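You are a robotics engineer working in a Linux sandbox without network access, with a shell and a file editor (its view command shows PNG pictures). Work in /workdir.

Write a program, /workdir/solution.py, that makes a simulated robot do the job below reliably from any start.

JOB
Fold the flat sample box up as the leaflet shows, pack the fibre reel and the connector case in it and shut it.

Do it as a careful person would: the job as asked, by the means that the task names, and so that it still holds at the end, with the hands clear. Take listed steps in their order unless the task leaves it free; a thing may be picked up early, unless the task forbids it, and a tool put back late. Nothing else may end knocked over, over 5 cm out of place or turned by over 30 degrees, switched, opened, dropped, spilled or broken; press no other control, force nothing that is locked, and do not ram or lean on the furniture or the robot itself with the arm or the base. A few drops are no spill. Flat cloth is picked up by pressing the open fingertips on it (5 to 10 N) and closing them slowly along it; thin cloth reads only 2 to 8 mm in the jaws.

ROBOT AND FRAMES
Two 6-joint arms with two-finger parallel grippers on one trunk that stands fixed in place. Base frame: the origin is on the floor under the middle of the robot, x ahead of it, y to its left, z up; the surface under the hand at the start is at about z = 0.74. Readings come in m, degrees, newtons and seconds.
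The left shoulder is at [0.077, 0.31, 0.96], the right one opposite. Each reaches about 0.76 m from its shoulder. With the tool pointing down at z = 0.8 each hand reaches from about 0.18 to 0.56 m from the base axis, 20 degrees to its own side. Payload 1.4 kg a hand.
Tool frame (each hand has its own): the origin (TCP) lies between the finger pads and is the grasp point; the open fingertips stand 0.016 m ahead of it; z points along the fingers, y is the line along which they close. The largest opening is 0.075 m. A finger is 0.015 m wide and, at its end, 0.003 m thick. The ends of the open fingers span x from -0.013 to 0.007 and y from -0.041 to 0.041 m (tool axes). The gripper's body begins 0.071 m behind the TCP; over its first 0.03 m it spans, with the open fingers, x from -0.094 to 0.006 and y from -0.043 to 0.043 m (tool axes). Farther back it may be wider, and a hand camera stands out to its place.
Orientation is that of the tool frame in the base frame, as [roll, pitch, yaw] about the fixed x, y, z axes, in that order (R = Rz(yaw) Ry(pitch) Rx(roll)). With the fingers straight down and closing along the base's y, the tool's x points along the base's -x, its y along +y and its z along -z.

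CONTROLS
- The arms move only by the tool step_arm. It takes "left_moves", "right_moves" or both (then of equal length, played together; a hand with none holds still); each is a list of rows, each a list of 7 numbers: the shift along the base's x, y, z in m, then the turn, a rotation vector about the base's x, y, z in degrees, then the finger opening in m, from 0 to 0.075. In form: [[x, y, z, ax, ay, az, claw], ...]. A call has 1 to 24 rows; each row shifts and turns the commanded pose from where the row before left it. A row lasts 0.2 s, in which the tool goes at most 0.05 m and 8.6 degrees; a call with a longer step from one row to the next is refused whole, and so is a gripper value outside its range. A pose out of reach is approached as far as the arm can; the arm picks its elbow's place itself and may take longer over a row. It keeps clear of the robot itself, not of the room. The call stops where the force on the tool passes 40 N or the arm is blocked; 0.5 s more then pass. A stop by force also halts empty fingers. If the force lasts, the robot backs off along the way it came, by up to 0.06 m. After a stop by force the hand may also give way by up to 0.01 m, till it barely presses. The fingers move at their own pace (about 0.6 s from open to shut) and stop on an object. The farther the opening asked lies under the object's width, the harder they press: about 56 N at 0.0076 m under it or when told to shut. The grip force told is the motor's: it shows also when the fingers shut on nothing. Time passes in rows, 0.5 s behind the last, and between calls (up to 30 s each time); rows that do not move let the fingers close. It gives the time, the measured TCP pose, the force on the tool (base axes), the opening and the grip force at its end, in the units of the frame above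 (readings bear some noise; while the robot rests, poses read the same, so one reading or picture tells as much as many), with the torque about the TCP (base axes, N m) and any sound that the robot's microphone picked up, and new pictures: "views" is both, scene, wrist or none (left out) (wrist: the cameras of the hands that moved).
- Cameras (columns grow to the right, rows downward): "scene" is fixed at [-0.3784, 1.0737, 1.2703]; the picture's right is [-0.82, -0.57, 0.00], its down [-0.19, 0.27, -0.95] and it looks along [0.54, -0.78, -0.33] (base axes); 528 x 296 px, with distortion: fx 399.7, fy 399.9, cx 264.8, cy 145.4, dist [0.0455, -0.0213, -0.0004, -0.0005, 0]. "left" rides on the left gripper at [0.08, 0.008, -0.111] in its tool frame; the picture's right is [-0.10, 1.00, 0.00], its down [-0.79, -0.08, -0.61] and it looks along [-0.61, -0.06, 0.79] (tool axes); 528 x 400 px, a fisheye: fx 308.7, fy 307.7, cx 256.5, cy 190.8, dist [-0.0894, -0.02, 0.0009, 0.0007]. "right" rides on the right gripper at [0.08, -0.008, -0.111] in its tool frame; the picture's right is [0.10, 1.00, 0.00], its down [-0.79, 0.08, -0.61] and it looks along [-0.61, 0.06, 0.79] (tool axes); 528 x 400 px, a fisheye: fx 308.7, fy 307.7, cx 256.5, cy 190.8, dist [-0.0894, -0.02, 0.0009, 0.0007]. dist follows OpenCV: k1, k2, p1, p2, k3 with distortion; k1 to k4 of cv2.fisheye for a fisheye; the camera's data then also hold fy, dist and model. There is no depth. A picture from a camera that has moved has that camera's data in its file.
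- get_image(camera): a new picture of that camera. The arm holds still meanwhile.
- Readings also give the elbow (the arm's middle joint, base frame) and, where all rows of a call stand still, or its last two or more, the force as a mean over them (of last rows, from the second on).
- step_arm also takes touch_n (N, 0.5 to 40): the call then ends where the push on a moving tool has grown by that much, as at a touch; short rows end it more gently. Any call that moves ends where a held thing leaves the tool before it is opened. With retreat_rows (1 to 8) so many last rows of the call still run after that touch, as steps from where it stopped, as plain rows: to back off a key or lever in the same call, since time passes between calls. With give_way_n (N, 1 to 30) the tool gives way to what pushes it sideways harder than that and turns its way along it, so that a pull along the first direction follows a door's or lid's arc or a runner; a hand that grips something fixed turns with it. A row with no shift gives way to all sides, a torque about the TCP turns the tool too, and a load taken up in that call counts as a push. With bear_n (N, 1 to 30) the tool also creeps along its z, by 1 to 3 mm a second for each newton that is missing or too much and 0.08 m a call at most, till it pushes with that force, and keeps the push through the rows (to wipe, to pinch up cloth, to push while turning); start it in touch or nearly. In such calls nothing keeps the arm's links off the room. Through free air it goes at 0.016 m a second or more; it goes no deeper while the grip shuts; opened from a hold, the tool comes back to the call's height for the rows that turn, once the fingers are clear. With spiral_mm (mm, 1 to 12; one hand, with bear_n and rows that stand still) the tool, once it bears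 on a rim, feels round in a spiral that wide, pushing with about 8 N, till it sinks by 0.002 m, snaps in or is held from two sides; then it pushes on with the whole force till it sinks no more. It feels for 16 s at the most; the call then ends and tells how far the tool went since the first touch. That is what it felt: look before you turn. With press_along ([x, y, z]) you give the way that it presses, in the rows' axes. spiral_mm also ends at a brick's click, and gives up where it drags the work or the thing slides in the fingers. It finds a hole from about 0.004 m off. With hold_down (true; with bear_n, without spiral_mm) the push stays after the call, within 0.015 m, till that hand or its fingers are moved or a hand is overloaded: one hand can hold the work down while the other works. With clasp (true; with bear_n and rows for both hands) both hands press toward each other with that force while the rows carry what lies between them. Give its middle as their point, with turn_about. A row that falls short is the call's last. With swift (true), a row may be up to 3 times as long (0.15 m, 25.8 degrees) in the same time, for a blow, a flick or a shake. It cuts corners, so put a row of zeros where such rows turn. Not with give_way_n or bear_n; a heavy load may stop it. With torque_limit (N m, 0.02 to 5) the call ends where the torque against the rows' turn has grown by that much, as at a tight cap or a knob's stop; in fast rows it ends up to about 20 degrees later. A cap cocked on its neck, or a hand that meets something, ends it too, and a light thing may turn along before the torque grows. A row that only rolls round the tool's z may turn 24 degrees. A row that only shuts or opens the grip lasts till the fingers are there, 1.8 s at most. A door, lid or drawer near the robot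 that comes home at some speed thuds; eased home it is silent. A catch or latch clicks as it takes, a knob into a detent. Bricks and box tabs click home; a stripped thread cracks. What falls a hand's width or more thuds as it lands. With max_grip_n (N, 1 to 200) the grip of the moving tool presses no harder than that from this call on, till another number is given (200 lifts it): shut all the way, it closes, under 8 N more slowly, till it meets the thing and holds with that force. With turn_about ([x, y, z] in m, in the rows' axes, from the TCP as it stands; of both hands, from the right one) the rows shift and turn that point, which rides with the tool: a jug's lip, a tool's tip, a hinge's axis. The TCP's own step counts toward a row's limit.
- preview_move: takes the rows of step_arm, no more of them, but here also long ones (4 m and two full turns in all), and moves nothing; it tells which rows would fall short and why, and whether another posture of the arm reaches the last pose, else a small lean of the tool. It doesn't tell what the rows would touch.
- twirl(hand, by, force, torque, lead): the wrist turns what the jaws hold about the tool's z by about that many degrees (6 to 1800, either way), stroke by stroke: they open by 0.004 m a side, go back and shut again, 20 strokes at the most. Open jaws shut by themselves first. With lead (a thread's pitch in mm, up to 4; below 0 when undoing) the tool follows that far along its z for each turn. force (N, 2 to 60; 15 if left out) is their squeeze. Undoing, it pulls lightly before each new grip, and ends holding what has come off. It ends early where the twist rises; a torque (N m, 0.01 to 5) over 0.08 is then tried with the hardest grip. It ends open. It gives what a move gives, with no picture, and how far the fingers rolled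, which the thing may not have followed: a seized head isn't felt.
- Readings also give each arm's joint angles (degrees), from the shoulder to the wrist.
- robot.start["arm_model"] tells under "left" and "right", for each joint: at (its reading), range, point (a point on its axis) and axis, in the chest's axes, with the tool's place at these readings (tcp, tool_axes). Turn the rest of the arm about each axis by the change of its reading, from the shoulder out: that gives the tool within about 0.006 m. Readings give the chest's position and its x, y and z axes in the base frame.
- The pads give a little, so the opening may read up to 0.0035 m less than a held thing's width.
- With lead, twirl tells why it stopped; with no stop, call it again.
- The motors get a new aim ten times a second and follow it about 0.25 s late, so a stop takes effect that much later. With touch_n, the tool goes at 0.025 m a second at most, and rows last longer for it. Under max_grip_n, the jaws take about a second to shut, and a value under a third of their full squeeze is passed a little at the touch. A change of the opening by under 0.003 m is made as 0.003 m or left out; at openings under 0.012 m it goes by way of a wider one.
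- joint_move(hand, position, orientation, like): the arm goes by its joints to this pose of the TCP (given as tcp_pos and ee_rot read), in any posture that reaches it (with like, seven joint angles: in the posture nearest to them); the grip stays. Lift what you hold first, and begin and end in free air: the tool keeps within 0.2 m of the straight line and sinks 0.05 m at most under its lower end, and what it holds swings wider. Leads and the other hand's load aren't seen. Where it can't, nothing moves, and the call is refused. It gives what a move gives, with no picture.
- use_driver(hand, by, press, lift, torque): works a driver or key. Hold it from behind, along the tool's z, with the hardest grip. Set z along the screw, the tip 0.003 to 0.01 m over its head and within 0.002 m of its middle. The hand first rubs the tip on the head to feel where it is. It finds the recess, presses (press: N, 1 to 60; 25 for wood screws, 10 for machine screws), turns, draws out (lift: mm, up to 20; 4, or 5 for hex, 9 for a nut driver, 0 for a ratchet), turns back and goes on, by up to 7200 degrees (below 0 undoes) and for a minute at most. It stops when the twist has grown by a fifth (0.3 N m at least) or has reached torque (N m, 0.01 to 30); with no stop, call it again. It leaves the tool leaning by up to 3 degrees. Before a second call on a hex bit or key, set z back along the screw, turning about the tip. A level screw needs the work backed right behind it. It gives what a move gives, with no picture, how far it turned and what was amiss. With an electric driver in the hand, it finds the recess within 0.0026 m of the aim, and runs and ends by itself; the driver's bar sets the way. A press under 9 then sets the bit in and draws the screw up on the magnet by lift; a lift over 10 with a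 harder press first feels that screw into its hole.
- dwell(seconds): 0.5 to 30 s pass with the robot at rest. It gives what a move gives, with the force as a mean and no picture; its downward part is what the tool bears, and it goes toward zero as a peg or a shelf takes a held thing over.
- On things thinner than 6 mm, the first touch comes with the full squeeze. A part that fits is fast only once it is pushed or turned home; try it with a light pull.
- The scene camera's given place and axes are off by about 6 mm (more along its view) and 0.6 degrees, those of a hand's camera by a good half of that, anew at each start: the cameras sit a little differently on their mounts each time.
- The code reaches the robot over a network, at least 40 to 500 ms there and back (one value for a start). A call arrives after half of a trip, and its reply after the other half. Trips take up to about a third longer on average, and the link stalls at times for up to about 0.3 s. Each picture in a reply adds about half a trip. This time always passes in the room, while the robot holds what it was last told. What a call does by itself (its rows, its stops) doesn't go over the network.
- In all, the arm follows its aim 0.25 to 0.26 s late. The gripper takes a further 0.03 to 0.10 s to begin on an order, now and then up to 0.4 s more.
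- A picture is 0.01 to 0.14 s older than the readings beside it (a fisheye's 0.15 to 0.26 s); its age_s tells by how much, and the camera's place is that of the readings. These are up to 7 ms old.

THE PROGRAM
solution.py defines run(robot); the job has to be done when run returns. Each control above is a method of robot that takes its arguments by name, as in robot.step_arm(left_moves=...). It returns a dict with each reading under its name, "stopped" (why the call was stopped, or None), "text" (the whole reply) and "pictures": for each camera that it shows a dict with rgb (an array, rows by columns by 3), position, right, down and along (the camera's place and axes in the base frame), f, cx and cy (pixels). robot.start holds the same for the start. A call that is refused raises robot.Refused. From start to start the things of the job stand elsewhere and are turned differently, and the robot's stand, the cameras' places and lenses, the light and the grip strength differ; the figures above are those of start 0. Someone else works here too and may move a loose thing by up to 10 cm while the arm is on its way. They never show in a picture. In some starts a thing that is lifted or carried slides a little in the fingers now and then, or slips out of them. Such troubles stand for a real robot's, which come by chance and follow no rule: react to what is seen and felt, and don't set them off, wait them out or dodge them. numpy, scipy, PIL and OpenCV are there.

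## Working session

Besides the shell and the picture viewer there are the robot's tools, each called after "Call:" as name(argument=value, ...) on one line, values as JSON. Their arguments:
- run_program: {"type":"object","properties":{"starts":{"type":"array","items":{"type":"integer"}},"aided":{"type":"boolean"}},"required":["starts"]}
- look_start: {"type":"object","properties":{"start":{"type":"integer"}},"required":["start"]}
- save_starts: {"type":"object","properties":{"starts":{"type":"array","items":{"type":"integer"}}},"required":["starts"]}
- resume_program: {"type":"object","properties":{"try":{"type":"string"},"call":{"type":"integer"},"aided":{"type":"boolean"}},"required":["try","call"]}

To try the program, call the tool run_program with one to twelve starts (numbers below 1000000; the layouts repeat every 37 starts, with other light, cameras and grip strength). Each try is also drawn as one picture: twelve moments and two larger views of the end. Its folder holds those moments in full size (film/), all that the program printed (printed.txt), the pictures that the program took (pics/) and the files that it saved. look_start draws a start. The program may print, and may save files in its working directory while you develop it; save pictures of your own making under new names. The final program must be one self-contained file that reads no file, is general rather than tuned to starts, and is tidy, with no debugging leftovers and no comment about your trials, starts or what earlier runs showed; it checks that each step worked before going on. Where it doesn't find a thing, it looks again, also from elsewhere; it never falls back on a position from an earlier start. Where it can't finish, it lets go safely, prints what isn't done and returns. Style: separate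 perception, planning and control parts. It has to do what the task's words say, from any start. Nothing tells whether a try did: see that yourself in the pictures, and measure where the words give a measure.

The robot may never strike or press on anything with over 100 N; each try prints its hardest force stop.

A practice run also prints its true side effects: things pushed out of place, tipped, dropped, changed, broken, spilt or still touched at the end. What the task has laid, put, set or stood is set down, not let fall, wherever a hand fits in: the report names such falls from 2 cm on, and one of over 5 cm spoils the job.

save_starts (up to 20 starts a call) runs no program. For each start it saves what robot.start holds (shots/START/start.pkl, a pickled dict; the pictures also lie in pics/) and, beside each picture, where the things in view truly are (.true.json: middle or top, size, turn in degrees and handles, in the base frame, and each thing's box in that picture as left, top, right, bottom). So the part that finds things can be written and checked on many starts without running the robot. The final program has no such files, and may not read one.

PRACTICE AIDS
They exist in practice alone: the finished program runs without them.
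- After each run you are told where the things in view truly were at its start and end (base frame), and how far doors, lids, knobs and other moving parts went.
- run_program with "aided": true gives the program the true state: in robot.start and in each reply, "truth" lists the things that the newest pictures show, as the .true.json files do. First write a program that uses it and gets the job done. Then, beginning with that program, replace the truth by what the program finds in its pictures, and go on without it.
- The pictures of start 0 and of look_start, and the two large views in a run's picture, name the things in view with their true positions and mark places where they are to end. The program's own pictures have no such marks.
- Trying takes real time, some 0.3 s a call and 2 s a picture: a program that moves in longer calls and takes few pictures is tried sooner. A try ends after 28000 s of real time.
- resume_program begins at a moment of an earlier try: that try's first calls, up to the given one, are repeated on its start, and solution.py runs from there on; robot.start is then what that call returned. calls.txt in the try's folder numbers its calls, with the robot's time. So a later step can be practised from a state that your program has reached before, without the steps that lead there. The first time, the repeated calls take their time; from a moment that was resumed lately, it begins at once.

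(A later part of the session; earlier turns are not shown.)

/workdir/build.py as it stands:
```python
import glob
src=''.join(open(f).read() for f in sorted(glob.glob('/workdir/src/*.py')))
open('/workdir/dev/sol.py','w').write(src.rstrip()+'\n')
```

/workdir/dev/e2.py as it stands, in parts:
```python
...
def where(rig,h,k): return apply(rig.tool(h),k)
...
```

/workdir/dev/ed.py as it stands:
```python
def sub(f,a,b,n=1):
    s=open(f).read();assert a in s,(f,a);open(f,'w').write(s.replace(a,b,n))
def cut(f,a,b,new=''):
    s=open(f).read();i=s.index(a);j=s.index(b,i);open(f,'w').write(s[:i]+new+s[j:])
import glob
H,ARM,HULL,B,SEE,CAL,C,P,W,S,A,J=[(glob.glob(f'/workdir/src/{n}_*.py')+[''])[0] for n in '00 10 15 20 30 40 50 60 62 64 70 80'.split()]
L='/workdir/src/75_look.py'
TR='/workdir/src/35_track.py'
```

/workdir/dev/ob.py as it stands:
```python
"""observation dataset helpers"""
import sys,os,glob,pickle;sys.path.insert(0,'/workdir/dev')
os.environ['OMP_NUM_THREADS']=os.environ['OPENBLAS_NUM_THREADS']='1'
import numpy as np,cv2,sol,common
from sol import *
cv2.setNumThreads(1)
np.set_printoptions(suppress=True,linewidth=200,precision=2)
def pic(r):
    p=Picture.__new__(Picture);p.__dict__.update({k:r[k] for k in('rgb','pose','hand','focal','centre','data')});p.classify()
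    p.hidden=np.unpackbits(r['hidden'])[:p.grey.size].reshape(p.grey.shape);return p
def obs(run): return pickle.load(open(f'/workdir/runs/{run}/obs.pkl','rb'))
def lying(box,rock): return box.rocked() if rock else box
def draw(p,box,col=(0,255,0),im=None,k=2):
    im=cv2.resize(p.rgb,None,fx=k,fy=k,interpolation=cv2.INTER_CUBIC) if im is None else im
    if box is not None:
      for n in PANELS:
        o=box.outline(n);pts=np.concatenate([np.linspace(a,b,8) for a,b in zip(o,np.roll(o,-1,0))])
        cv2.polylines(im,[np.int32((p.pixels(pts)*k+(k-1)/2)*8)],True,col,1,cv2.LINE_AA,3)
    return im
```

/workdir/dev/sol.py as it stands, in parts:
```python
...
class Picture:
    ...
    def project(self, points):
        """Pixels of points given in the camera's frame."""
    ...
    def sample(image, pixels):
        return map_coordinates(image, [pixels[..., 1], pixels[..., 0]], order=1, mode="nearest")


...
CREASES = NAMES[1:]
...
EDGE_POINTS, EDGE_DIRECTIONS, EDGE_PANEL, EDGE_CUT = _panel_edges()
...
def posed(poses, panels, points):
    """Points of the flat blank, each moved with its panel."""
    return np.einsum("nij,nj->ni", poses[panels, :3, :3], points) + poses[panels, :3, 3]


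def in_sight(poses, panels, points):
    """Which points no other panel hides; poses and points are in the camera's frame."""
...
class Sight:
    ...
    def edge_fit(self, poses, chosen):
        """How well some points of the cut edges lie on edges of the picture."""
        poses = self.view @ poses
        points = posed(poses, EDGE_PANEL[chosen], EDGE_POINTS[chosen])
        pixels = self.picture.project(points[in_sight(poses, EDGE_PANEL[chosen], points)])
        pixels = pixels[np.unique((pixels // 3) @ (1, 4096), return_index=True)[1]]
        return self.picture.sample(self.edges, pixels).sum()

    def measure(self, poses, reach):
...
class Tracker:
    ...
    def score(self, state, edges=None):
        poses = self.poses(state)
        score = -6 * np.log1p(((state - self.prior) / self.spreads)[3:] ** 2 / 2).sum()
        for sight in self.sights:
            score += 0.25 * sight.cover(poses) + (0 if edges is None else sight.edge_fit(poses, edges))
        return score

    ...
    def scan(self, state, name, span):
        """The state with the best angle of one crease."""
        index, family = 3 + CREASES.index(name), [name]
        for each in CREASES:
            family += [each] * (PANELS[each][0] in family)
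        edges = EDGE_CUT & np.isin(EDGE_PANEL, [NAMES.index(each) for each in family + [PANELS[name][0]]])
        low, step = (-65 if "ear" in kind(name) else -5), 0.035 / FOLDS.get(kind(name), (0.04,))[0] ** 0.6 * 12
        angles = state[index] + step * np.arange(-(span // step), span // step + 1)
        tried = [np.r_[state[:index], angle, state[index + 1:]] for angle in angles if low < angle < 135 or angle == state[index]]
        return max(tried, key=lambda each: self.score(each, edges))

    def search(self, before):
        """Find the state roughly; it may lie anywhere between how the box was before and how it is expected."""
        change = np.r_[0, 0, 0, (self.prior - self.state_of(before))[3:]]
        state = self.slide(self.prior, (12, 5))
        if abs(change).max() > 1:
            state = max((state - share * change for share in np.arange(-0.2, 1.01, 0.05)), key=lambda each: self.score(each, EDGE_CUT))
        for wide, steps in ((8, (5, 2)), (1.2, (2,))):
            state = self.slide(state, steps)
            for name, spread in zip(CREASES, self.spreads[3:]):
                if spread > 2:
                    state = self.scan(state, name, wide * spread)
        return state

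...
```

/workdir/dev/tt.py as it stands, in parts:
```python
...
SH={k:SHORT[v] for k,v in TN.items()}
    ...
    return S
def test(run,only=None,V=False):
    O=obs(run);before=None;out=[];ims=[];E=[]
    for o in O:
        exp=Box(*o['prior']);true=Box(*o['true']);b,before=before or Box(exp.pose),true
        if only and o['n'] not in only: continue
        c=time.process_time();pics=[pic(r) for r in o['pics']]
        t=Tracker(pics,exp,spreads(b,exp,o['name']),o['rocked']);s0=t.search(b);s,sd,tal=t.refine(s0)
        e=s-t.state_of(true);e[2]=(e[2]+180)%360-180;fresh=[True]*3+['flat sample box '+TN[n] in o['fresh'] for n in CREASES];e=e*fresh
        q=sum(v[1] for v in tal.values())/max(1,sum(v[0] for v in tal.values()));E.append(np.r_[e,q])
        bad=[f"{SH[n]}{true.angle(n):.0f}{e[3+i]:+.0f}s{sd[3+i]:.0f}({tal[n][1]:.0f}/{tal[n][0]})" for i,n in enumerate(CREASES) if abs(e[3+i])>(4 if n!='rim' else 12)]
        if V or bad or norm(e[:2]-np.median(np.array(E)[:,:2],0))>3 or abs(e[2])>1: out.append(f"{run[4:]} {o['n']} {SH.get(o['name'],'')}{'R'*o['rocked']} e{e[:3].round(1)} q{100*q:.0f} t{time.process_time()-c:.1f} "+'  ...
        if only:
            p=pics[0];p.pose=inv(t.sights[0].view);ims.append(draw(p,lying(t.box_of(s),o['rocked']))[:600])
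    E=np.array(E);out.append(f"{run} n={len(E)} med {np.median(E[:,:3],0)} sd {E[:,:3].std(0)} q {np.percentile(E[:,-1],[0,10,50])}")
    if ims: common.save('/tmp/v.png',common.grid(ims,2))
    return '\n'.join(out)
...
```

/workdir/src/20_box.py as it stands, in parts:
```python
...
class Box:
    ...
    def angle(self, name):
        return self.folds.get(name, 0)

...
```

```bash
cd /workdir; cat src/70_act.py
```

```text
# ---------------------------------------------------------------------------
# Control: the moves of the job
# ---------------------------------------------------------------------------

class Worker:
    """Carries out what the planner has chosen."""

    def __init__(self, rig, planner):
        self.rig, self.planner = rig, planner
        self.hold = self.busy = None

    def go(self, hand, goal):
        """Through free air to a goal. The other hand makes way if it has to, and takes up its hold again."""
        rig, hold = self.rig, self.hold
        end = rig.joints(hand, goal.pose)
        width = rig.servos[hand].width if goal.width is None else goal.width
        for attempt in range(3):
            way, lack = self.planner.route(hand, end, width)
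            if (attempt or lack > (0.015 if self.hold else 0.006)) and self.retire(other(hand)):
                way, lack = self.planner.route(hand, end, width)
            if lack < 0.025 and rig.play({hand: rig.swing(hand, way, width)}):
                rig.servos[hand].learn()
                if hold:
                    with self.staying(hand):
                        self.press(hold)
                return
        raise Trouble(f"the {hand} hand has no free way")

    @contextmanager
    def staying(self, hand):
        """Meanwhile this hand does not make way."""
        before, self.busy = self.busy, hand
        try:
            yield
        finally:
            self.busy = before

    def rests(self, hand):
        return norm(self.rig.aim(hand)[:3, 3] - rest_pose(hand)[:3, 3]) < 0.02

    def retire(self, hand):
        """Send a hand to its place of rest; tells whether it went."""
        if hand == self.busy or self.rests(hand):
            return False
        if self.hold and self.hold.hand == hand:
            self.let_go()
        for _ in range(3):
            if not self.rests(hand):
                way, _ = self.planner.route(hand, self.rig.joints(hand, rest_pose(hand)), self.rig.servos[hand].width)
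                self.rig.play({hand: self.rig.swing(hand, way, self.rig.servos[hand].width)})
        return True

    def make_way(self, option):
        """Send the other hand off if it stands where an option is to be carried out."""
        reach = self.planner.reach(option.hand, option.keys())
        if reach.balls is not None and reach.leeway_to(self.planner.parked(other(option.hand))) < 0.012:
            self.retire(other(option.hand))

    def press(self, hold):
        if hold is self.hold:
            return
        self.let_go()
        self.make_way(hold)
        self.go(hold.hand, hold.goal(0.04 if hold.sprung.any() else 0.06, sprung=1))
        self.rig.move(hold.hand, hold.goal(0.008, sprung=1), hold.goal(sprung=1), hold.goal(), hold.pressing())
        self.hold = hold

    def let_go(self):
        if self.hold:
            hold, self.hold = self.hold, None
            hold.spot = np.r_[apply(self.rig.tool(hold.hand), hold.corner)[:2], hold.spot[2]]
            if hold.sprung.any():
                self.rig.move(hold.hand, hold.goal(), hold.goal(0.003, sprung=1), step=0.004)
                self.rig.move(hold.hand, hold.goal(0.04, sprung=1), step=0.012)
            else:
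                self.rig.move(hold.hand, hold.goal(), hold.goal(0.065), step=0.012)

    def follow(self, hand, goals, met=0.7, **options):
        """One goal a row, while the holding hand meets a share of the force."""
        tracks = {hand: goals}
        if self.hold:
            tracks[self.hold.hand] = [self.hold.pressing(met * goal.wrench[:3]) for goal in goals]
        return self.both(tracks, **options)

    def both(self, tracks, **options):
        """One goal a row for each hand."""
        return self.rig.play({hand: [(self.rig.joints(hand, goal.pose), goal.width, goal.wrench) for goal in track]
                              for hand, track in tracks.items()}, **options)

    def drive(self, stroke, rest, start, end, stride, tolerance=2.5):
        """Push a panel that rests at one angle to another, a stride at a time; the push grows while the panel
        lags. Returns the angle that it reached."""
        rig, hand, reached, share, drift = self.rig, stroke.hand, start, 1.0, 0.0
        plane = stroke.crease[:3, :3:2]
        for _ in range(int((end - start) / stride) + 4):
            aim = min(reached + stride, end)
            rows = int(np.radians(aim - reached) * stroke.length / 0.005) + 2
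            inward = np.clip(stroke.STEER * drift, -2, 3)
            self.follow(hand, [stroke.pushing(angle, share * crease_strain(angle, rest)).plus(-inward * plane @ stroke.axes(angle)[0])
                               for angle in np.linspace(reached, aim, rows + 1)[1:]])
            reached, miss = stroke.progress(rig.tool(hand), aim)
            drift = (stroke.tip_of(rig.tool(hand)) - stroke.tip_of(stroke.pushing(reached).pose)) @ stroke.axes(reached)[0]
            self.note("drive", aim, reached, 1000 * drift, 10 * share)
            if reached > end - tolerance or miss > 0.016:
                break
            lag = norm(stroke.pushing(aim).pose[:3, 3] - stroke.pushing(reached).pose[:3, 3]) * np.sign(aim - reached)
            onward = plane @ stroke.axes(reached)[1]
            missing = 0.7 * lag * stiffness(hand, rig.servos[hand].q, onward)
            share = np.clip(share + np.clip(missing / stroke.moment * stroke.length, -0.3, 0.35), 0.3, 2.1)
        return reached

    def relax(self, stroke, rest, reached):
        """Go back along a stroke, so that the panel springs back gently."""
        rest = max(rest, springs_back(reached))
        back = rest - 0.008 / np.radians(stroke.length)
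        rows = int(np.radians(reached - back) * stroke.length / 0.007) + 3
        self.follow(stroke.hand, [stroke.pushing(angle, 0.7 * crease_strain(angle, rest))
                                  for angle in np.linspace(reached, back, rows + 1)[1:]])

    def rise(self, hand, height=0.06):
        """Go straight up, as far as the arm can."""
        poses = [frame(share * height * UP) @ self.rig.aim(hand) for share in (1, 0.7, 0.4, 0)]
        self.rig.move(hand, Goal(next((pose for pose in poses if joint_room(self.rig.model(hand).joints(pose)) > 0.5), poses[-1])),
                      step=0.012)

    def above(self, goal, height):
        return Goal(frame(height * UP) @ goal.pose, goal.width)

    def drag(self, *drags):
        """Press with one hand or both, and slide what lies under the fingers."""
        for drag, staying in zip(drags, (None, drags[0].hand)):
            with self.staying(staying):
                self.press(drag)
            self.hold = None
        rows = int(max(norm(np.diff(drag.path, axis=0), axis=1).sum() for drag in drags) / 0.006) + 2
        self.both({drag.hand: [drag.sliding(share) for share in np.r_[np.linspace(0, 1, rows), 1, 1]] for drag in drags})
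        for self.hold in drags:
            self.let_go()

    def carry(self, carry):
        rig, hand, first, last = self.rig, carry.hand, carry.poses[0], carry.poses[-1]
        self.let_go()
        self.make_way(carry)
        if self.take_wall(hand, carry.goal(first, 0, carry.opening)):
            rig.move(hand, *[carry.goal(pose, 0.003) for pose in carry.poses], carry.goal(last), degrees=2.5)
            rig.settle(hand, 0.002, 1)
        rig.grip(hand, carry.opening)
        self.rise(hand, 0.055)

    def prise(self, stroke):
        """Lift a flat panel by its edge. Returns the angle that it reached.

        The tips land beside the edge and push toward it while they are slowly relieved. So only the
        wrist yields, and they are still on the table when they meet the edge."""
        rig, hand, grip = self.rig, stroke.hand, stroke.GRIP
        beside = stroke.tip(0) - (0.007, 0)
        self.go(hand, stroke.goal(beside + (-0.003, 0.05)))
        rig.move(hand, stroke.goal(beside + (-0.001, 0.011)))
        rig.settle(hand, 0.003)
        rig.move(hand, stroke.goal(beside), stroke.goal(beside - (0, 0.001), (0, -4)), step=0.003)
        landed = stroke.tip_of(rig.tool(hand))
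        self.follow(hand, [stroke.goal(beside - (0, 0.001), (share * grip, -4)) for share in (0.4, 0.7, 1)]
                    + [stroke.goal(beside + (0, 0.0006 * row - 0.001), (grip, 0.6 * row - 4)) for row in range(6)], 0.4)
        shift = np.array([stroke.tip_of(rig.tool(hand))[0], landed[1] + 0.001]) - stroke.tip(0)
        self.note("land", 1000 * (landed - stroke.tip(0)), 1000 * (stroke.tip_of(rig.tool(hand)) - stroke.tip(0)))
        best, level = 0, shift * (1, 0)
        for angles in np.array_split(np.r_[0.3, 0.8, 1.5, np.linspace(2.5, stroke.TOP, 17)], 3):
            self.follow(hand, [stroke.goal(level + stroke.tip(angle), stroke.force(angle, grip, 0.82 * min(1, angle / 13)))
                               for angle in angles], 0.4)
            x, z = stroke.tip_of(rig.tool(hand)) - shift - stroke.offset()
            self.note("prise", angles[-1], np.degrees(np.arctan2(z, -x)), 1000 * (np.hypot(x, z) - stroke.length))
            if abs(np.hypot(x, z) - stroke.length) > 0.015:
                break
            best = np.degrees(np.arctan2(z, -x))
        rest = springs_back(best)
        self.follow(hand, [stroke.goal(level + stroke.tip(angle), stroke.force(angle, grip * share, 0.6 * share))
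                           for angle, share in zip(np.linspace(angles[-1], rest, 11)[1:], np.linspace(0.9, 0.3, 10))], 0.4)
        rig.move(hand, stroke.goal(level + stroke.tip(rest) + (-0.006, 0.001)),
                 stroke.goal(level + stroke.tip(rest) + (-0.018, 0.025)))
        return best

    def take_wall(self, hand, goal):
        """Grip a standing wall; tells whether there is one between the fingers."""
        self.go(hand, self.above(goal, 0.05))
        self.rig.move(hand, goal)
        self.rig.settle(hand)
        return self.rig.grasp(hand, 20) > 0.001

    def lift(self, stroke):
        """Get the fingers under the lid's edge and bend the lid so far that it stays well off the table."""
        rig, hand = self.rig, stroke.hand
        self.go(hand, stroke.goal(stroke.low(-0.025) + (0, 0.05)))
        rig.move(hand, stroke.goal(stroke.low(-0.016) + (0, 0.011)), stroke.goal(stroke.low(0.007) + (0, 0.009)))
        rig.settle(hand, 0.003)
        rig.move(hand, stroke.goal(stroke.low() + (0, 0.001)), stroke.anchored(), step=0.004)
        self.relax(stroke, 0, self.drive(stroke, 0, stroke.start(), stroke.TOP, 20))
        clear = np.maximum(stroke.tip_of(rig.aim(hand)) - (0.022, 0), (-1, stroke.low()[1] + 0.008))
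        rig.move(hand, stroke.goal(clear), stroke.goal(clear + (-0.008, 0.035)))

    def pinch(self, stroke, hold):
        """Take a panel by its edge and turn it up. While the jaws shut, the hand rises ahead of them."""
        rig, hand = self.rig, stroke.hand
        self.make_way(stroke)
        self.go(hand, self.above(stroke.fork(0.04), 0.04))
        rig.move(hand, stroke.fork(0.04), stroke.fork())
        rig.settle(hand)
        self.note("under")
        rig.move(hand, stroke.forked(stroke.start, 0.002, 0.004), step=0.004, max_grip_n=25)
        self.note("propped")
        goals = [stroke.forked(angle) for angle in np.linspace(stroke.start, stroke.aligned, 9)]
        widths = [goal.width if goal.width > 0.013 else 0.0 for goal in goals]
        self.follow(hand, [Goal(goal.pose, width) for goal, width in zip(goals + 3 * goals[-1:], widths[:1] + widths + [0, 0])])
        thickness = rig.width(hand)
        self.note("pinch", 10000 * thickness)
        if thickness > 0.001:
            self.let_go()
            rig.move(hand, stroke.turned(0), step=0.005, degrees=2)
            if hold:
                with self.staying(hand):
                    self.press(hold)
            rig.move(hand, *[stroke.turned(share) for share in np.linspace(0, 1, 6)], degrees=4)
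            self.note("pinch", 10000 * rig.width(hand))
            rig.move(hand, *[stroke.turned(share) for share in np.linspace(1, 0.3, 5)], degrees=5)
        rig.grip(hand, 0.03)
        rig.move(hand, Goal(rig.aim(hand) @ frame((0, 0, -0.04))), step=0.012)

    def note(self, *what):
        pass

    def sweep(self, stroke, start, end, seconds):
        """Lay a panel that stands ajar over to the angle `end`."""
        rig, hand = self.rig, stroke.hand
        low = -CARD / 2 + stroke.ahead((0, -1)) + 0.003
        under = np.maximum(stroke.tip(start - 3), (-1, low))
        self.go(hand, stroke.goal((under[0] - 0.016, stroke.length + 0.025)))
        rig.move(hand, stroke.goal(under - (0.013, 0)))
        rig.settle(hand)
        rig.move(hand, stroke.goal(under), step=0.004)
        self.crease(stroke, start, start - 3, end, 17, seconds)
        self.rise(hand, 0.045)

    def crease(self, stroke, rest, start, end, stride, seconds):
        """Bend a panel to the angle `end`, keep it there a while and let it spring back."""
        reached = self.drive(stroke, rest, start, end, stride)
        if seconds:
            self.rig.robot.dwell(seconds=seconds)
        self.relax(stroke, rest, reached)

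    def tuck(self, stroke, start, end, seconds):
        """Lead an ear from its angle round to the angle `end`."""
        rig, hand = self.rig, stroke.hand
        self.go(hand, self.above(stroke.ready(start), 0.055))
        rig.move(hand, stroke.ready(start), stroke.pushing(start - 14, 0))
        rig.settle(hand)
        self.crease(stroke, start, start - 14, end, 45, seconds)
        self.rise(hand, 0.055)

    def roll(self, stroke, start):
        """Raise the front wall, roll the inner wall over the ears and squeeze it home."""
        rig, hand = self.rig, stroke.hand
        ready = stroke.pushing(start, 0)
        ready.pose = frame(-0.014 * stroke.crease[:3, 0]) @ ready.pose
        self.go(hand, self.above(ready, 0.05))
        rig.move(hand, ready)
        rig.settle(hand)
        rig.move(hand, stroke.pushing(start, 0), step=0.005)
        reached = self.drive(stroke, start, start, 95, 32, 8)
        reached = self.drive(stroke, start, reached, 185, 24, 5)
        self.follow(hand, [stroke.pushing(angle) for angle in np.r_[np.arange(reached, 208, 4), 208]], max_grip_n=15)
        rig.clicks = 0
        for attempt in range(4):
            if attempt % 2 == 0:
                self.squeeze_home(stroke)
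            rig.move(hand, stroke.astride(0.014, 0.016, (0, 3)), stroke.astride(0.014, 0.016), step=0.004)
            self.follow(hand, [stroke.seating(0)] * 5 + [stroke.seating(tilt) for tilt in np.linspace(0, stroke.SEAT, 8)]
                        + [stroke.seating(stroke.SEAT)] * 2, max_grip_n=22 + 4 * attempt)
            self.note("roll", 1000 * stroke.tip_of(rig.tool(hand)), 10000 * rig.width(hand))
            if rig.clicks:
                break
            rig.move(hand, stroke.astride(0.014, 0.02, tilt=stroke.SEAT), stroke.astride(0.014, 0.018))
        rig.move(hand, stroke.astride(0.016, 0.026, tilt=stroke.SEAT), stroke.astride(0.03, 0.026),
                 stroke.astride(0.07, 0.026))
        self.note("roll")
        return rig.clicks > 0

    def squeeze_home(self, stroke):
        """Go down to the floor astride the half-rolled wall and squeeze its edge over the slots."""
        rig, hand = self.rig, stroke.hand
        for press in (12, 15, 18):
            top = max(stroke.tip_of(rig.tool(hand))[1], 0.003)
            self.follow(hand, [stroke.astride(0.003 + (top - 0.003) * (1 - share), 0.029 + 0.2 * (top - 0.003) * (1 - share),
                                              (1.5, 5 * (1 - share) - press)) for share in np.r_[np.linspace(0, 1, 8), 1]])
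            self.note("roll", 1000 * stroke.tip_of(rig.tool(hand)), 10000 * rig.width(hand))
            if stroke.tip_of(rig.tool(hand))[1] < 0.007:
                break
        self.follow(hand, [stroke.astride(0.002, 0.029, (1, -press)) for press in (8, 4, 1, 0)])
        self.follow(hand, [Goal(stroke.astride(0.003, width).pose, 0.0) for width in (0.024, 0.019, 0.014, *[0.01] * 5)],
                    max_grip_n=30)
        self.note("roll", 1000 * stroke.tip_of(rig.tool(hand)), 10000 * rig.width(hand))

    def raise_back(self, stroke):
        """Bring the fingertips to the lid's hinge and push the back wall upright."""
        rig, hand = self.rig, stroke.hand
        self.go(hand, Goal(frame(0.04 * UP - 0.02 * stroke.crease[:3, 0]) @ stroke.ready().pose, 0.0))
        rig.move(hand, stroke.ready())
        rig.settle(hand, 0.003)
        if stroke.low:
            rig.move(hand, stroke.lifting(stroke.rest), step=0.005)
            self.follow(hand, [stroke.lifting(angle) for angle in np.r_[np.arange(stroke.rest, stroke.roomy, 3), stroke.roomy]])
            self.note("close", 1000 * (stroke.tip_of(rig.tool(hand)) - stroke.tip_of(rig.aim(hand))))
            self.follow(hand, [stroke.sliding(radius) for radius in np.linspace(LID - stroke.depth, stroke.NEAR, 15)])
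            for drag in (1.2, 2, 3):
                short = stroke.tip_of(rig.tool(hand)) - stroke.tip_of(rig.aim(hand))
                self.note("close", 1000 * short)
                if short @ stroke.axes(stroke.roomy)[0] < 0.005:
                    break
                self.follow(hand, [stroke.sliding(stroke.NEAR, drag)] * 3)
        else:
            rig.move(hand, stroke.pushing(stroke.start, 0), step=0.005)
        return self.drive(stroke, stroke.box.angle("back") - 12, stroke.start, 91, 15)

    def release_back(self, stroke):
        """Let the back wall spring back gently."""
        self.follow(stroke.hand, [stroke.pushing(angle, share) for angle, share in
                                  zip(np.linspace(90, 50, 8), np.linspace(0.7, 0, 8))])
        away = Goal(frame(-0.025 * stroke.crease[:3, 0]) @ stroke.pushing(50).pose)
        self.rig.move(stroke.hand, away, Goal(frame(0.04 * UP - 0.04 * stroke.crease[:3, 0]) @ away.pose))

    def shut(self, stroke, horn, hold, flap):
        """Push the lid over the box, lead its flap in with the other hand and press it home."""
        rig, hand, forward = self.rig, stroke.hand, stroke.crease[:3, 0]
        lid = stroke.start
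        if lid < stroke.WAITING:
            self.press(hold)
        touch = stroke.pushing(lid, 0)
        back = -stroke.crease[:3, :3:2] @ stroke.axes(max(lid, 90))[1]
        self.go(hand, Goal(frame(0.03 * UP + 0.04 * back) @ touch.pose, 0.0))
        rig.move(hand, Goal(frame(0.012 * back) @ touch.pose))
        rig.settle(hand)
        rig.move(hand, touch, step=0.004)
        if lid < stroke.WAITING:
            self.drive(stroke, lid, lid, stroke.WAITING - 1, 22)
            lid = stroke.WAITING
            self.follow(hand, [stroke.pushing(lid, 0.85)] * 2)
        stages, anchor = horn.stages(lid, flap), stroke.tip_of(rig.tool(hand)) - (0, WALL)
        if self.hold:
            self.hold = None
            rig.move(horn.hand, hold.goal(), hold.goal(0.004), step=0.004)
        else:
            self.go(horn.hand, horn.leading(stages[0], (0.04, 0.005)))
        rig.move(horn.hand, horn.leading(stages[0], (0.01, -0.005)), horn.leading(stages[0]), step=0.005)
        rig.settle(horn.hand)
        self.lead_flap(stroke, horn, stages, anchor)
        rig.move(horn.hand, *[Goal(frame(shift) @ rig.aim(horn.hand)) for shift in (0.022 * forward, 0.045 * forward + 0.05 * UP)],
                 step=0.005)
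        rig.move(hand, stroke.bearing(181, (3, -15)), step=0.003)
        rig.robot.dwell(seconds=4)
        rig.move(hand, stroke.bearing(181, (0, 0)), self.above(stroke.bearing(181, (0, 0)), 0.012), step=0.003)
        self.rise(hand, 0.05)

    def lead_flap(self, stroke, horn, stages, anchor):
        """Both hands go through the stages together. The hand on the lid tells how far the box has slid."""
        rig, lead, slid = self.rig, np.zeros(2), np.zeros(2)
        for before, stage in zip(stages, stages[1:]):
            for _ in range(3):
                rows = np.linspace(before, stage, 7)[[1, 2, 3, 4, 5, 6, 6]]
                self.both({stroke.hand: [stroke.bearing(row[0], row[1:3]) for row in rows],
                           horn.hand: [horn.leading(row, slid + lead) for row in rows]})
                x, z = stroke.tip_of(rig.tool(stroke.hand)) - (0, WALL)
                slid[0] = np.clip(x - np.sqrt(max(anchor @ anchor - z * z, 0)), -0.012, 0.012)
                miss = horn.tip_of(rig.tool(horn.hand)) - stage[3:5] - slid
                lead = np.clip(lead - (0.5, 0.6) * np.where(miss < 0, 0.5 * miss, miss), -0.02, 0.015)
                self.note("close", stage[0], 1000 * slid[0], 1000 * miss)
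                before = stage
                if miss[0] < 0.005 or not 159 < stage[0] < 165:
                    break

    def transfer(self, move):
        """From above an item, take it, carry it and set it down; tells whether it stayed in the fingers."""
        rig, hand, item = self.rig, move.hand, move.item

        def holds():
            return abs(rig.width(hand) - item.size[1]) < 0.005

        rig.move(hand, move.goal(item.pose, OPEN, 0.03), move.goal(item.pose, OPEN))
        rig.settle(hand)
        rig.grasp(hand, 20)
        self.note("grasp", 1000 * rig.width(hand))
        held = holds() and rig.move(hand, *[move.goal(pose, 0) for pose in move.way], step=0.012, degrees=4) and holds()
        if held:
            rig.settle(hand)
            held = rig.move(hand, move.goal(move.target, 0, 0.008), step=0.008) and holds()
        if held:
            rig.settle(hand)
            rig.move(hand, move.goal(move.target, 0, -0.001), step=0.003)
            item.pose = move.target
        elif rig.width(hand) > 0.01:
            self.lower(hand)
        if not held:
            item.pose = on_table(*rig.tool(hand)[:2, 3], heading(item.pose))
        rig.grip(hand, min(OPEN, max(move.loose, rig.width(hand) + 0.012)))
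        self.rise(hand, 0.06)
        return held

    def lower(self, hand):
        """Set down what a hand holds, where it is."""
        pose = self.rig.aim(hand)
        self.rig.move(hand, Goal(frame((TABLE_Z + 0.021 - pose[2, 3]) * UP) @ pose), step=0.005)
```

```bash
cd /workdir; cat > /tmp/e.py <<'EOF'
import sys;sys.path.insert(0,'dev')
from ed import *
sub(TR,'''        """How well some points of the cut edges lie on edges of the picture."""
        poses = self.view @ poses
        points = posed(poses, EDGE_PANEL[chosen], EDGE_POINTS[chosen])
        pixels = self.picture.project(points[in_sight(poses, EDGE_PANEL[chosen], points)])
        pixels = pixels[np.unique((pixels // 3) @ (1, 4096), return_index=True)[1]]
        return self.picture.sample(self.edges, pixels).sum()
''','''        """How well some points of the model's edges lie on edges of the picture; a crease need not show."""
        poses = self.view @ poses
        points = posed(poses, EDGE_PANEL[chosen], EDGE_POINTS[chosen])
        seen = in_sight(poses, EDGE_PANEL[chosen], points)
        pixels, cut = self.picture.project(points[seen]), EDGE_CUT[chosen][seen]
        fits = self.picture.sample(self.edges, pixels)
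        taken = np.zeros(self.edges.shape, np.uint8)
        columns, rows = np.clip(np.rint(pixels), 0, np.array(taken.shape[::-1]) - 1).astype(int).T
        taken[rows, columns] = 1
        crowd = cv2.boxFilter(taken, -1, (5, 5), normalize=False)[rows, columns]
        crowd *= np.uint8(np.bincount(rows * 1024 + columns)[rows * 1024 + columns])
        return (np.where(cut, fits, np.maximum(fits, 0)) * np.minimum(1, 1.7 / crowd)).sum()
''')
sub(TR,"edges = EDGE_CUT & np.isin(","edges = np.isin(")
sub(TR,"self.score(each, EDGE_CUT))","self.score(each, EDGE_PANEL >= 0))")
sub('dev/tt.py',"        bad=[","        if o['name'] in CREASES and fresh[3+CREASES.index(o['name'])]: i=3+CREASES.index(o['name']);NM.append(f\"{SH[o['name']]}{true.angle(o['name']):.0f}{e[i]:+.0f}s{sd[i]:.1f}\")\n        bad=[")
sub('dev/tt.py',"E=[]","E=[];NM=[]")
sub('dev/tt.py',"    if ims:","    if '-m' in sys.argv: out.append(' '.join(NM))\n    if ims:")
sub('dev/tt.py',">(4 if n!='rim' else 12)]",">(TH if n!='rim' else 22)]")
sub('dev/tt.py',"def test(","TH=next((float(a[3:]) for a in sys.argv if a[:3]=='-t='),4)\ndef test(")
sub('dev/tt.py',"0))>3 or","0))>5 or")
EOF
python3 /tmp/e.py; python3 build.py; time python3 dev/tt.py 086_start19 086_start1 086_start9 086_start3 -m -t=7
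```

```text
start19 159 sRR e[ 2.9 -1.2 -0. ] q91 t0.6 sR1+9s3(61/62)
start19 408 fr e[ 0.8 -1.4 -0.1] q90 t0.6 fr30+8s3(34/36) in10-10s1(15/15)
start19 575 flapR e[ 1.4 -1.5  0.5] q78 t0.6 flap72-7s15(0/0)
start19 609 lid e[-1.   1.8 -0.1] q57 t1.0 wL99-8s3(13/54)
start19 672 lid e[ 0.7  0.9 -0. ] q77 t1.0 wL99-18s3(24/41)
086_start19 n=39 med [0.0077 0.0167 0.1507] sd [1.1922 1.5297 0.2334] q [0.5731 0.7755 0.8611]
lid8+0s2.0 lid26-0s1.7 sL0+5s1.6 sL52-3s4.4 sL89+3s1.3 sR1+9s3.4 sR52+2s1.1 sR89+2s1.5 feR92+1s1.6 feL83-4s1.6 beR101+2s2.2 beL74+1s1.9 beL100+2s1.7 sR90-0s1.2 fr0+1s2.5 fr30+8s2.7 fr89-2s2.9 wR50-3s2.7 wR100+3s4.4 wL39+5s2.1 wL99+1s2.7 flap40-3s3.4 flap72-7s15.0 lid37+0s4.5 lid94-2s3.6
start1 150 sRR e[ 2.7 -1.7  0.3] q86 t0.6 sR1+9s3(58/62)
start1 185 sR e[1.8 0.4 0.3] q90 t0.5 feR-12+9s3(15/26)
start1 362 fr e[ 1.7 -0.4 -0. ] q85 t0.7 in12-12s1(11/22)
start1 386 fr e[ 1.9 -1.4  0.1] q84 t0.8 feR90-8s2(22/42)
start1 415 wR e[ 2.5 -0.6  0.2] q87 t0.6 wR32+7s3(53/67)
start1 552 lid e[ 0.  -0.3 -0.3] q60 t1.0 wL99+9s6(5/9)
start1 615 lid e[-0.2 -0.7 -0.2] q78 t1.0 wL99-18s2(47/75)
086_start1 n=37 med [0.1225 0.0197 0.1286] sd [1.352  1.4527 0.2554] q [0.6016 0.7592 0.8473]
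lid7+0s1.9 lid25+0s1.8 sL0+5s1.5 sL51-1s1.8 sL89+3s1.3 sR1+9s2.8 sR52+1s1.6 sR85-3s1.2 feR81+0s2.2 feL88-3s1.7 beR99+4s1.8 beL94+3s1.7 sR86-1s1.1 fr0+0s2.9 fr18+6s2.7 fr89-3s3.8 wR32+7s2.8 wR97-3s4.4 wL50+1s2.1 wL99+3s2.9 flap39-3s3.2 flap65-1s9.6 lid33-0s5.0 lid93-5s3.7
start9 344 fr e[ 3.5 15.6  0.2] q54 t0.6 fr29+14s3(19/34) in10-10s1(40/49)
start9 496 flapR e[ 0.9  0.5 -0.4] q73 t0.7 flap47+18s15(0/38)
start9 511 flapR e[ 0.5 -0.8 -0.4] q76 t0.7 flap79-11s3(52/98)
start9 542 lid e[-2.9 -5.1 -0.4] q60 t1.0 
086_start9 n=35 med [-0.2741  0.5746 -0.0412] sd [1.1895 2.905  0.2091] q [0.5375 0.7264 0.8513]
lid7-0s2.0 lid25-0s1.9 sR0+5s1.6 sR51+0s4.4 sR87+2s1.6 sL52+1s1.5 sL87+1s1.5 feR85+2s1.4 feL84+0s1.8 beR93-2s1.8 beL94+0s1.8 sL88-1s1.3 fr0-1s3.4 fr29+14s2.5 fr89-2s3.0 wR50+1s3.1 wR98+2s2.7 wL50-2s6.5 wL97+1s2.5 flap40-4s3.4 flap47+18s15.0 flap79-11s2.9 lid30+5s6.8
086_start3 n=9 med [ 0.512  -0.0926  0.0987] sd [1.5959 1.0384 0.2212] q [0.7804 0.8078 0.853 ]
lid7+0s1.9 lid26+0s1.7 sL-0+6s1.9 sL52-4s1.9 sL89+3s1.3 sR1+6s1.6 sR51+1s2.9
real	0m37.946s
user	1m0.868s
sys	0m0.339s
```

```bash
cd /workdir; sed -i 's/\[:600\])$/[:640:,:][::1])/; s/common.save(.\/tmp\/v.png.,common.grid(ims,2))/common.save("\/tmp\/v.png",cv2.resize(common.grid(ims,2),None,fx=0.7,fy=0.7,interpolation=cv2.INTER_AREA))/' dev/tt.py; python3 dev/tt.py 086_start9 -n=344,496,511,90
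```

```text
start9 90 sRR e[-1.8  1.5 -0.3] q86 t0.6 sR0+5s2(59/62)
start9 344 fr e[ 3.5 15.6  0.2] q54 t0.6 fr29+14s3(19/34) in10-10s1(40/49)
start9 496 flapR e[ 0.9  0.5 -0.4] q73 t0.7 flap47+18s15(0/38)
start9 511 flapR e[ 0.5 -0.8 -0.4] q76 t0.7 flap79-11s3(52/98)
086_start9 n=4 med [ 0.7229  1.0018 -0.3332] sd [1.8941 6.6404 0.2527] q [0.5375 0.5956 0.7467]
```

View /tmp/v.png

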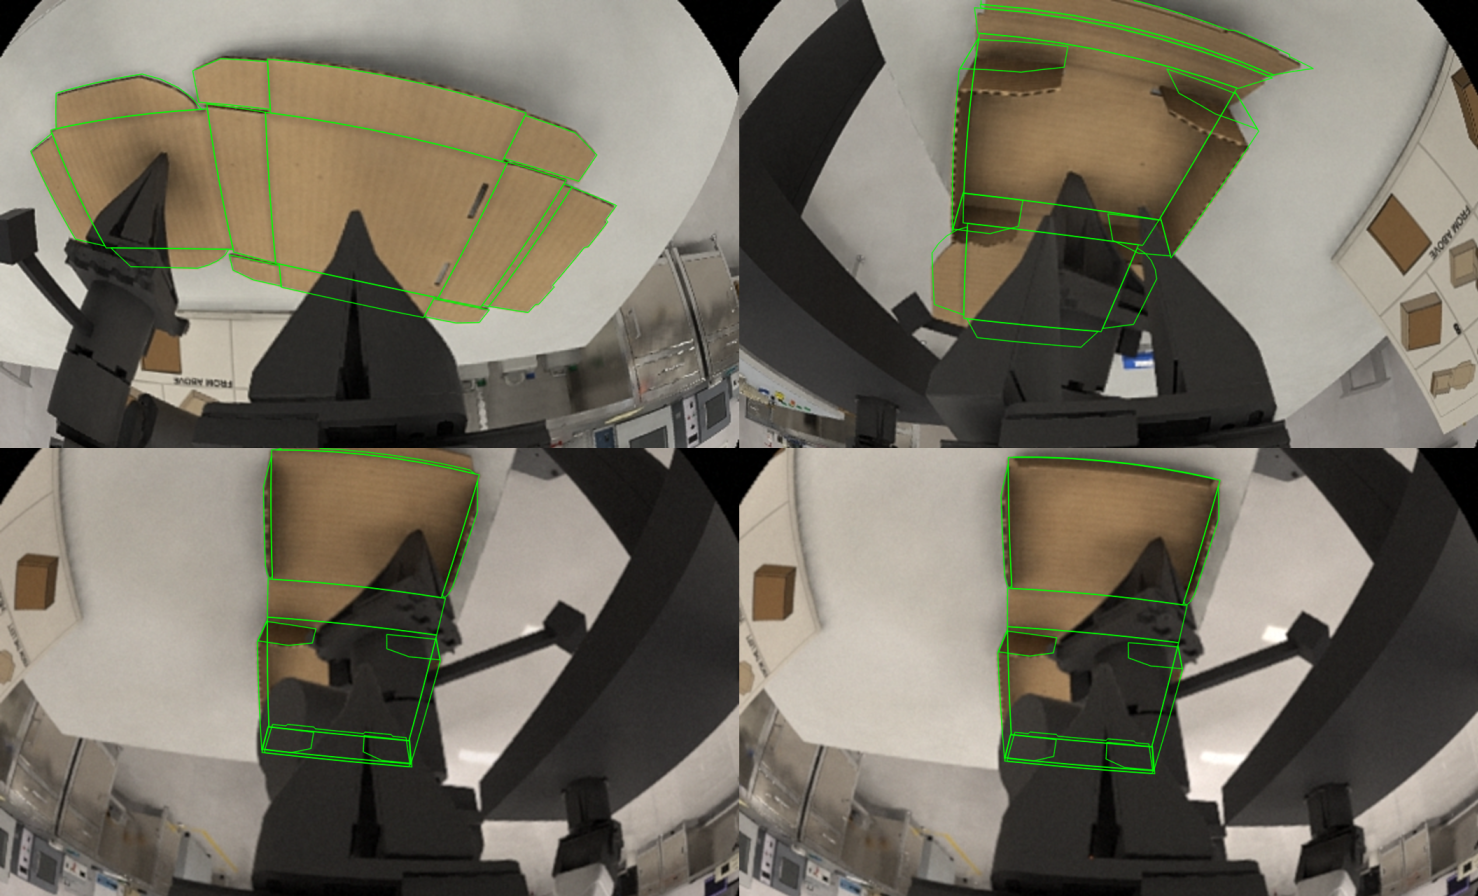

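```bash
cd /workdir; cat src/00_head.py | sed -n 1,116p; grep -n "^def \|^class \|    def " src/30_see.py src/50_ctl.py
```

```text
"""Fold the flat sample box, pack the fibre reel and the connector case, and shut the lid.

Parts: geometry, models of the arm and of the box, perception, calibration, control,
planning, and the job itself. Lengths are in metres, poses are 4x4 matrices.
"""
import math
from contextlib import contextmanager
from copy import copy
from functools import partial
from itertools import product

import cv2
import numpy as np
from scipy.ndimage import map_coordinates, maximum_filter1d
from scipy.optimize import least_squares
from scipy.spatial import ConvexHull
from scipy.spatial.distance import cdist
from scipy.spatial.transform import Rotation

HANDS = ("left", "right")
TABLE_Z = 0.74
UP = np.array([0.0, 0.0, 1.0])
IDENTITY = np.eye(4)
inv = np.linalg.inv
norm = np.linalg.norm


class Trouble(Exception):
    """A step of the job could not be done."""


# ---------------------------------------------------------------------------
# Geometry
# ---------------------------------------------------------------------------

def turn(axis, angle):
    """Rotation matrix about a unit axis, angle in radians."""
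    x, y, z = map(float, axis)
    c, s = math.cos(angle), math.sin(angle)
    t = 1 - c
    return np.array([[t * x * x + c, t * x * y - s * z, t * x * z + s * y],
                     [t * x * y + s * z, t * y * y + c, t * y * z - s * x],
                     [t * x * z - s * y, t * y * z + s * x, t * z * z + c]])


def cross(a, b):
    return np.array([a[1] * b[2] - a[2] * b[1], a[2] * b[0] - a[0] * b[2], a[0] * b[1] - a[1] * b[0]])


def rx(degrees):
    return turn((1, 0, 0), math.radians(degrees))


def ry(degrees):
    return turn((0, 1, 0), math.radians(degrees))


def rz(degrees):
    return turn((0, 0, 1), math.radians(degrees))


def frame(position=(0, 0, 0), rotation=np.eye(3)):
    pose = IDENTITY.copy()
    pose[:3, :3] = rotation
    pose[:3, 3] = position
    return pose


def hinge(point, axis, angle):
    """Motion that turns about the line through point along axis."""
    rotation = turn(axis, angle)
    return frame(np.asarray(point) - rotation @ point, rotation)


def apply(pose, points):
    return np.asarray(points, float) @ pose[:3, :3].T + pose[:3, 3]


def from_vector(v):
    """Pose from a shift and a rotation vector."""
    angle = norm(v[3:6])
    return frame(v[:3], turn(np.asarray(v[3:6]) / angle, angle) if angle > 1e-12 else np.eye(3))


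def rotation_vector(rotation):
    return Rotation.from_matrix(rotation[:3, :3]).as_rotvec()


def to_vector(pose):
    return np.r_[pose[:3, 3], rotation_vector(pose)]


def blend(a, b, t):
    """Pose at the share t of the straight way from a to b."""
    swing = from_vector(np.r_[0, 0, 0, t * rotation_vector(b[:3, :3] @ a[:3, :3].T)])
    return frame(a[:3, 3] + t * (b[:3, 3] - a[:3, 3]), swing[:3, :3] @ a[:3, :3])


def on_table(x, y, yaw):
    return frame((x, y, TABLE_Z), turn((0, 0, 1), yaw))


def heading(pose):
    return np.arctan2(pose[1, 0], pose[0, 0])


def wrap(angle):
    return (angle + np.pi) % (2 * np.pi) - np.pi


def spread_out(points, step):
    """Points along a polyline, at most a step apart in every coordinate."""
    legs = [np.linspace(a, b, int(abs(b - a).max() / step) + 2)[1:] for a, b in zip(points, points[1:])]
    return np.concatenate([points[:1], *legs])


src/30_see.py:5:class Picture:
src/30_see.py:8:    def __init__(self, data):
src/30_see.py:18:    def classify(self):
src/30_see.py:37:    def hide(self, balls):
src/30_see.py:45:    def project(self, points):
src/30_see.py:60:    def rays(self, pixels):
src/30_see.py:73:    def pixels(self, points):
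src/30_see.py:77:    def on_plane(self, pixels, height):
src/30_see.py:82:    def shows(self, pixels, margin=4):
src/30_see.py:90:    def sample(image, pixels):
src/30_see.py:94:def along_segments(segments, step=0.004, trim=0.003):
src/30_see.py:107:def search_across(picture, image, view, points, directions, reach, kind, least):
src/30_see.py:135:def find_camera_mount(pictures, nominal):
src/30_see.py:144:    def view(x):
src/30_see.py:151:        def misfit(x):
src/30_see.py:160:def _blank_lines():
src/30_see.py:179:def plan_view(pictures, mask, middle, span, cell, height):
src/30_see.py:194:def match_shape(view, cell, outline, yaws, rim, ignored=None):
src/30_see.py:199:    def filled(points, yaw):
src/30_see.py:216:def search_blank(pictures, near=None):
src/30_see.py:225:def find_item(item, pictures, anywhere=False):
src/30_see.py:241:def find_leaflet(pictures, near=None):
src/30_see.py:264:def find_edge(pictures):
src/30_see.py:283:def fit_blank(picture, rough):
src/30_see.py:305:        def misfit(x):
src/50_ctl.py:5:def read_pose(reading, hand):
src/50_ctl.py:10:class Goal:
src/50_ctl.py:17:    def __init__(self, pose, width=None, force=(0, 0, 0), at=(0, 0, TIP), box=None):
src/50_ctl.py:22:    def plus(self, force):
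src/50_ctl.py:26:class Servo:
src/50_ctl.py:29:    def __init__(self, hand, reading):
src/50_ctl.py:41:    def update(self, reading):
src/50_ctl.py:52:    def row(self, q, width, wrench):
src/50_ctl.py:65:    def learn(self):
src/50_ctl.py:78:class Rig:
src/50_ctl.py:81:    def __init__(self, robot):
src/50_ctl.py:92:    def model(self, hand):
src/50_ctl.py:95:    def tool(self, hand):
src/50_ctl.py:99:    def aim(self, hand):
src/50_ctl.py:103:    def width(self, hand):
src/50_ctl.py:106:    def joints(self, hand, pose):
src/50_ctl.py:112:    def play(self, tracks, **options):
src/50_ctl.py:140:    def line(self, hand, goals, step=0.008, degrees=3):
src/50_ctl.py:162:    def swing(self, hand, way, width):
src/50_ctl.py:171:    def move(self, hand, *goals, step=0.008, degrees=3, **options):
src/50_ctl.py:174:    def grip(self, hand, width, rows=4, **options):
src/50_ctl.py:178:    def grasp(self, hand, force):
src/50_ctl.py:183:    def settle(self, hand, tolerance=0.002, tries=2):
src/50_ctl.py:205:    def hull(self, hand):
src/50_ctl.py:208:    def camera(self, hand, q):
src/50_ctl.py:211:    def look(self, hand):
```

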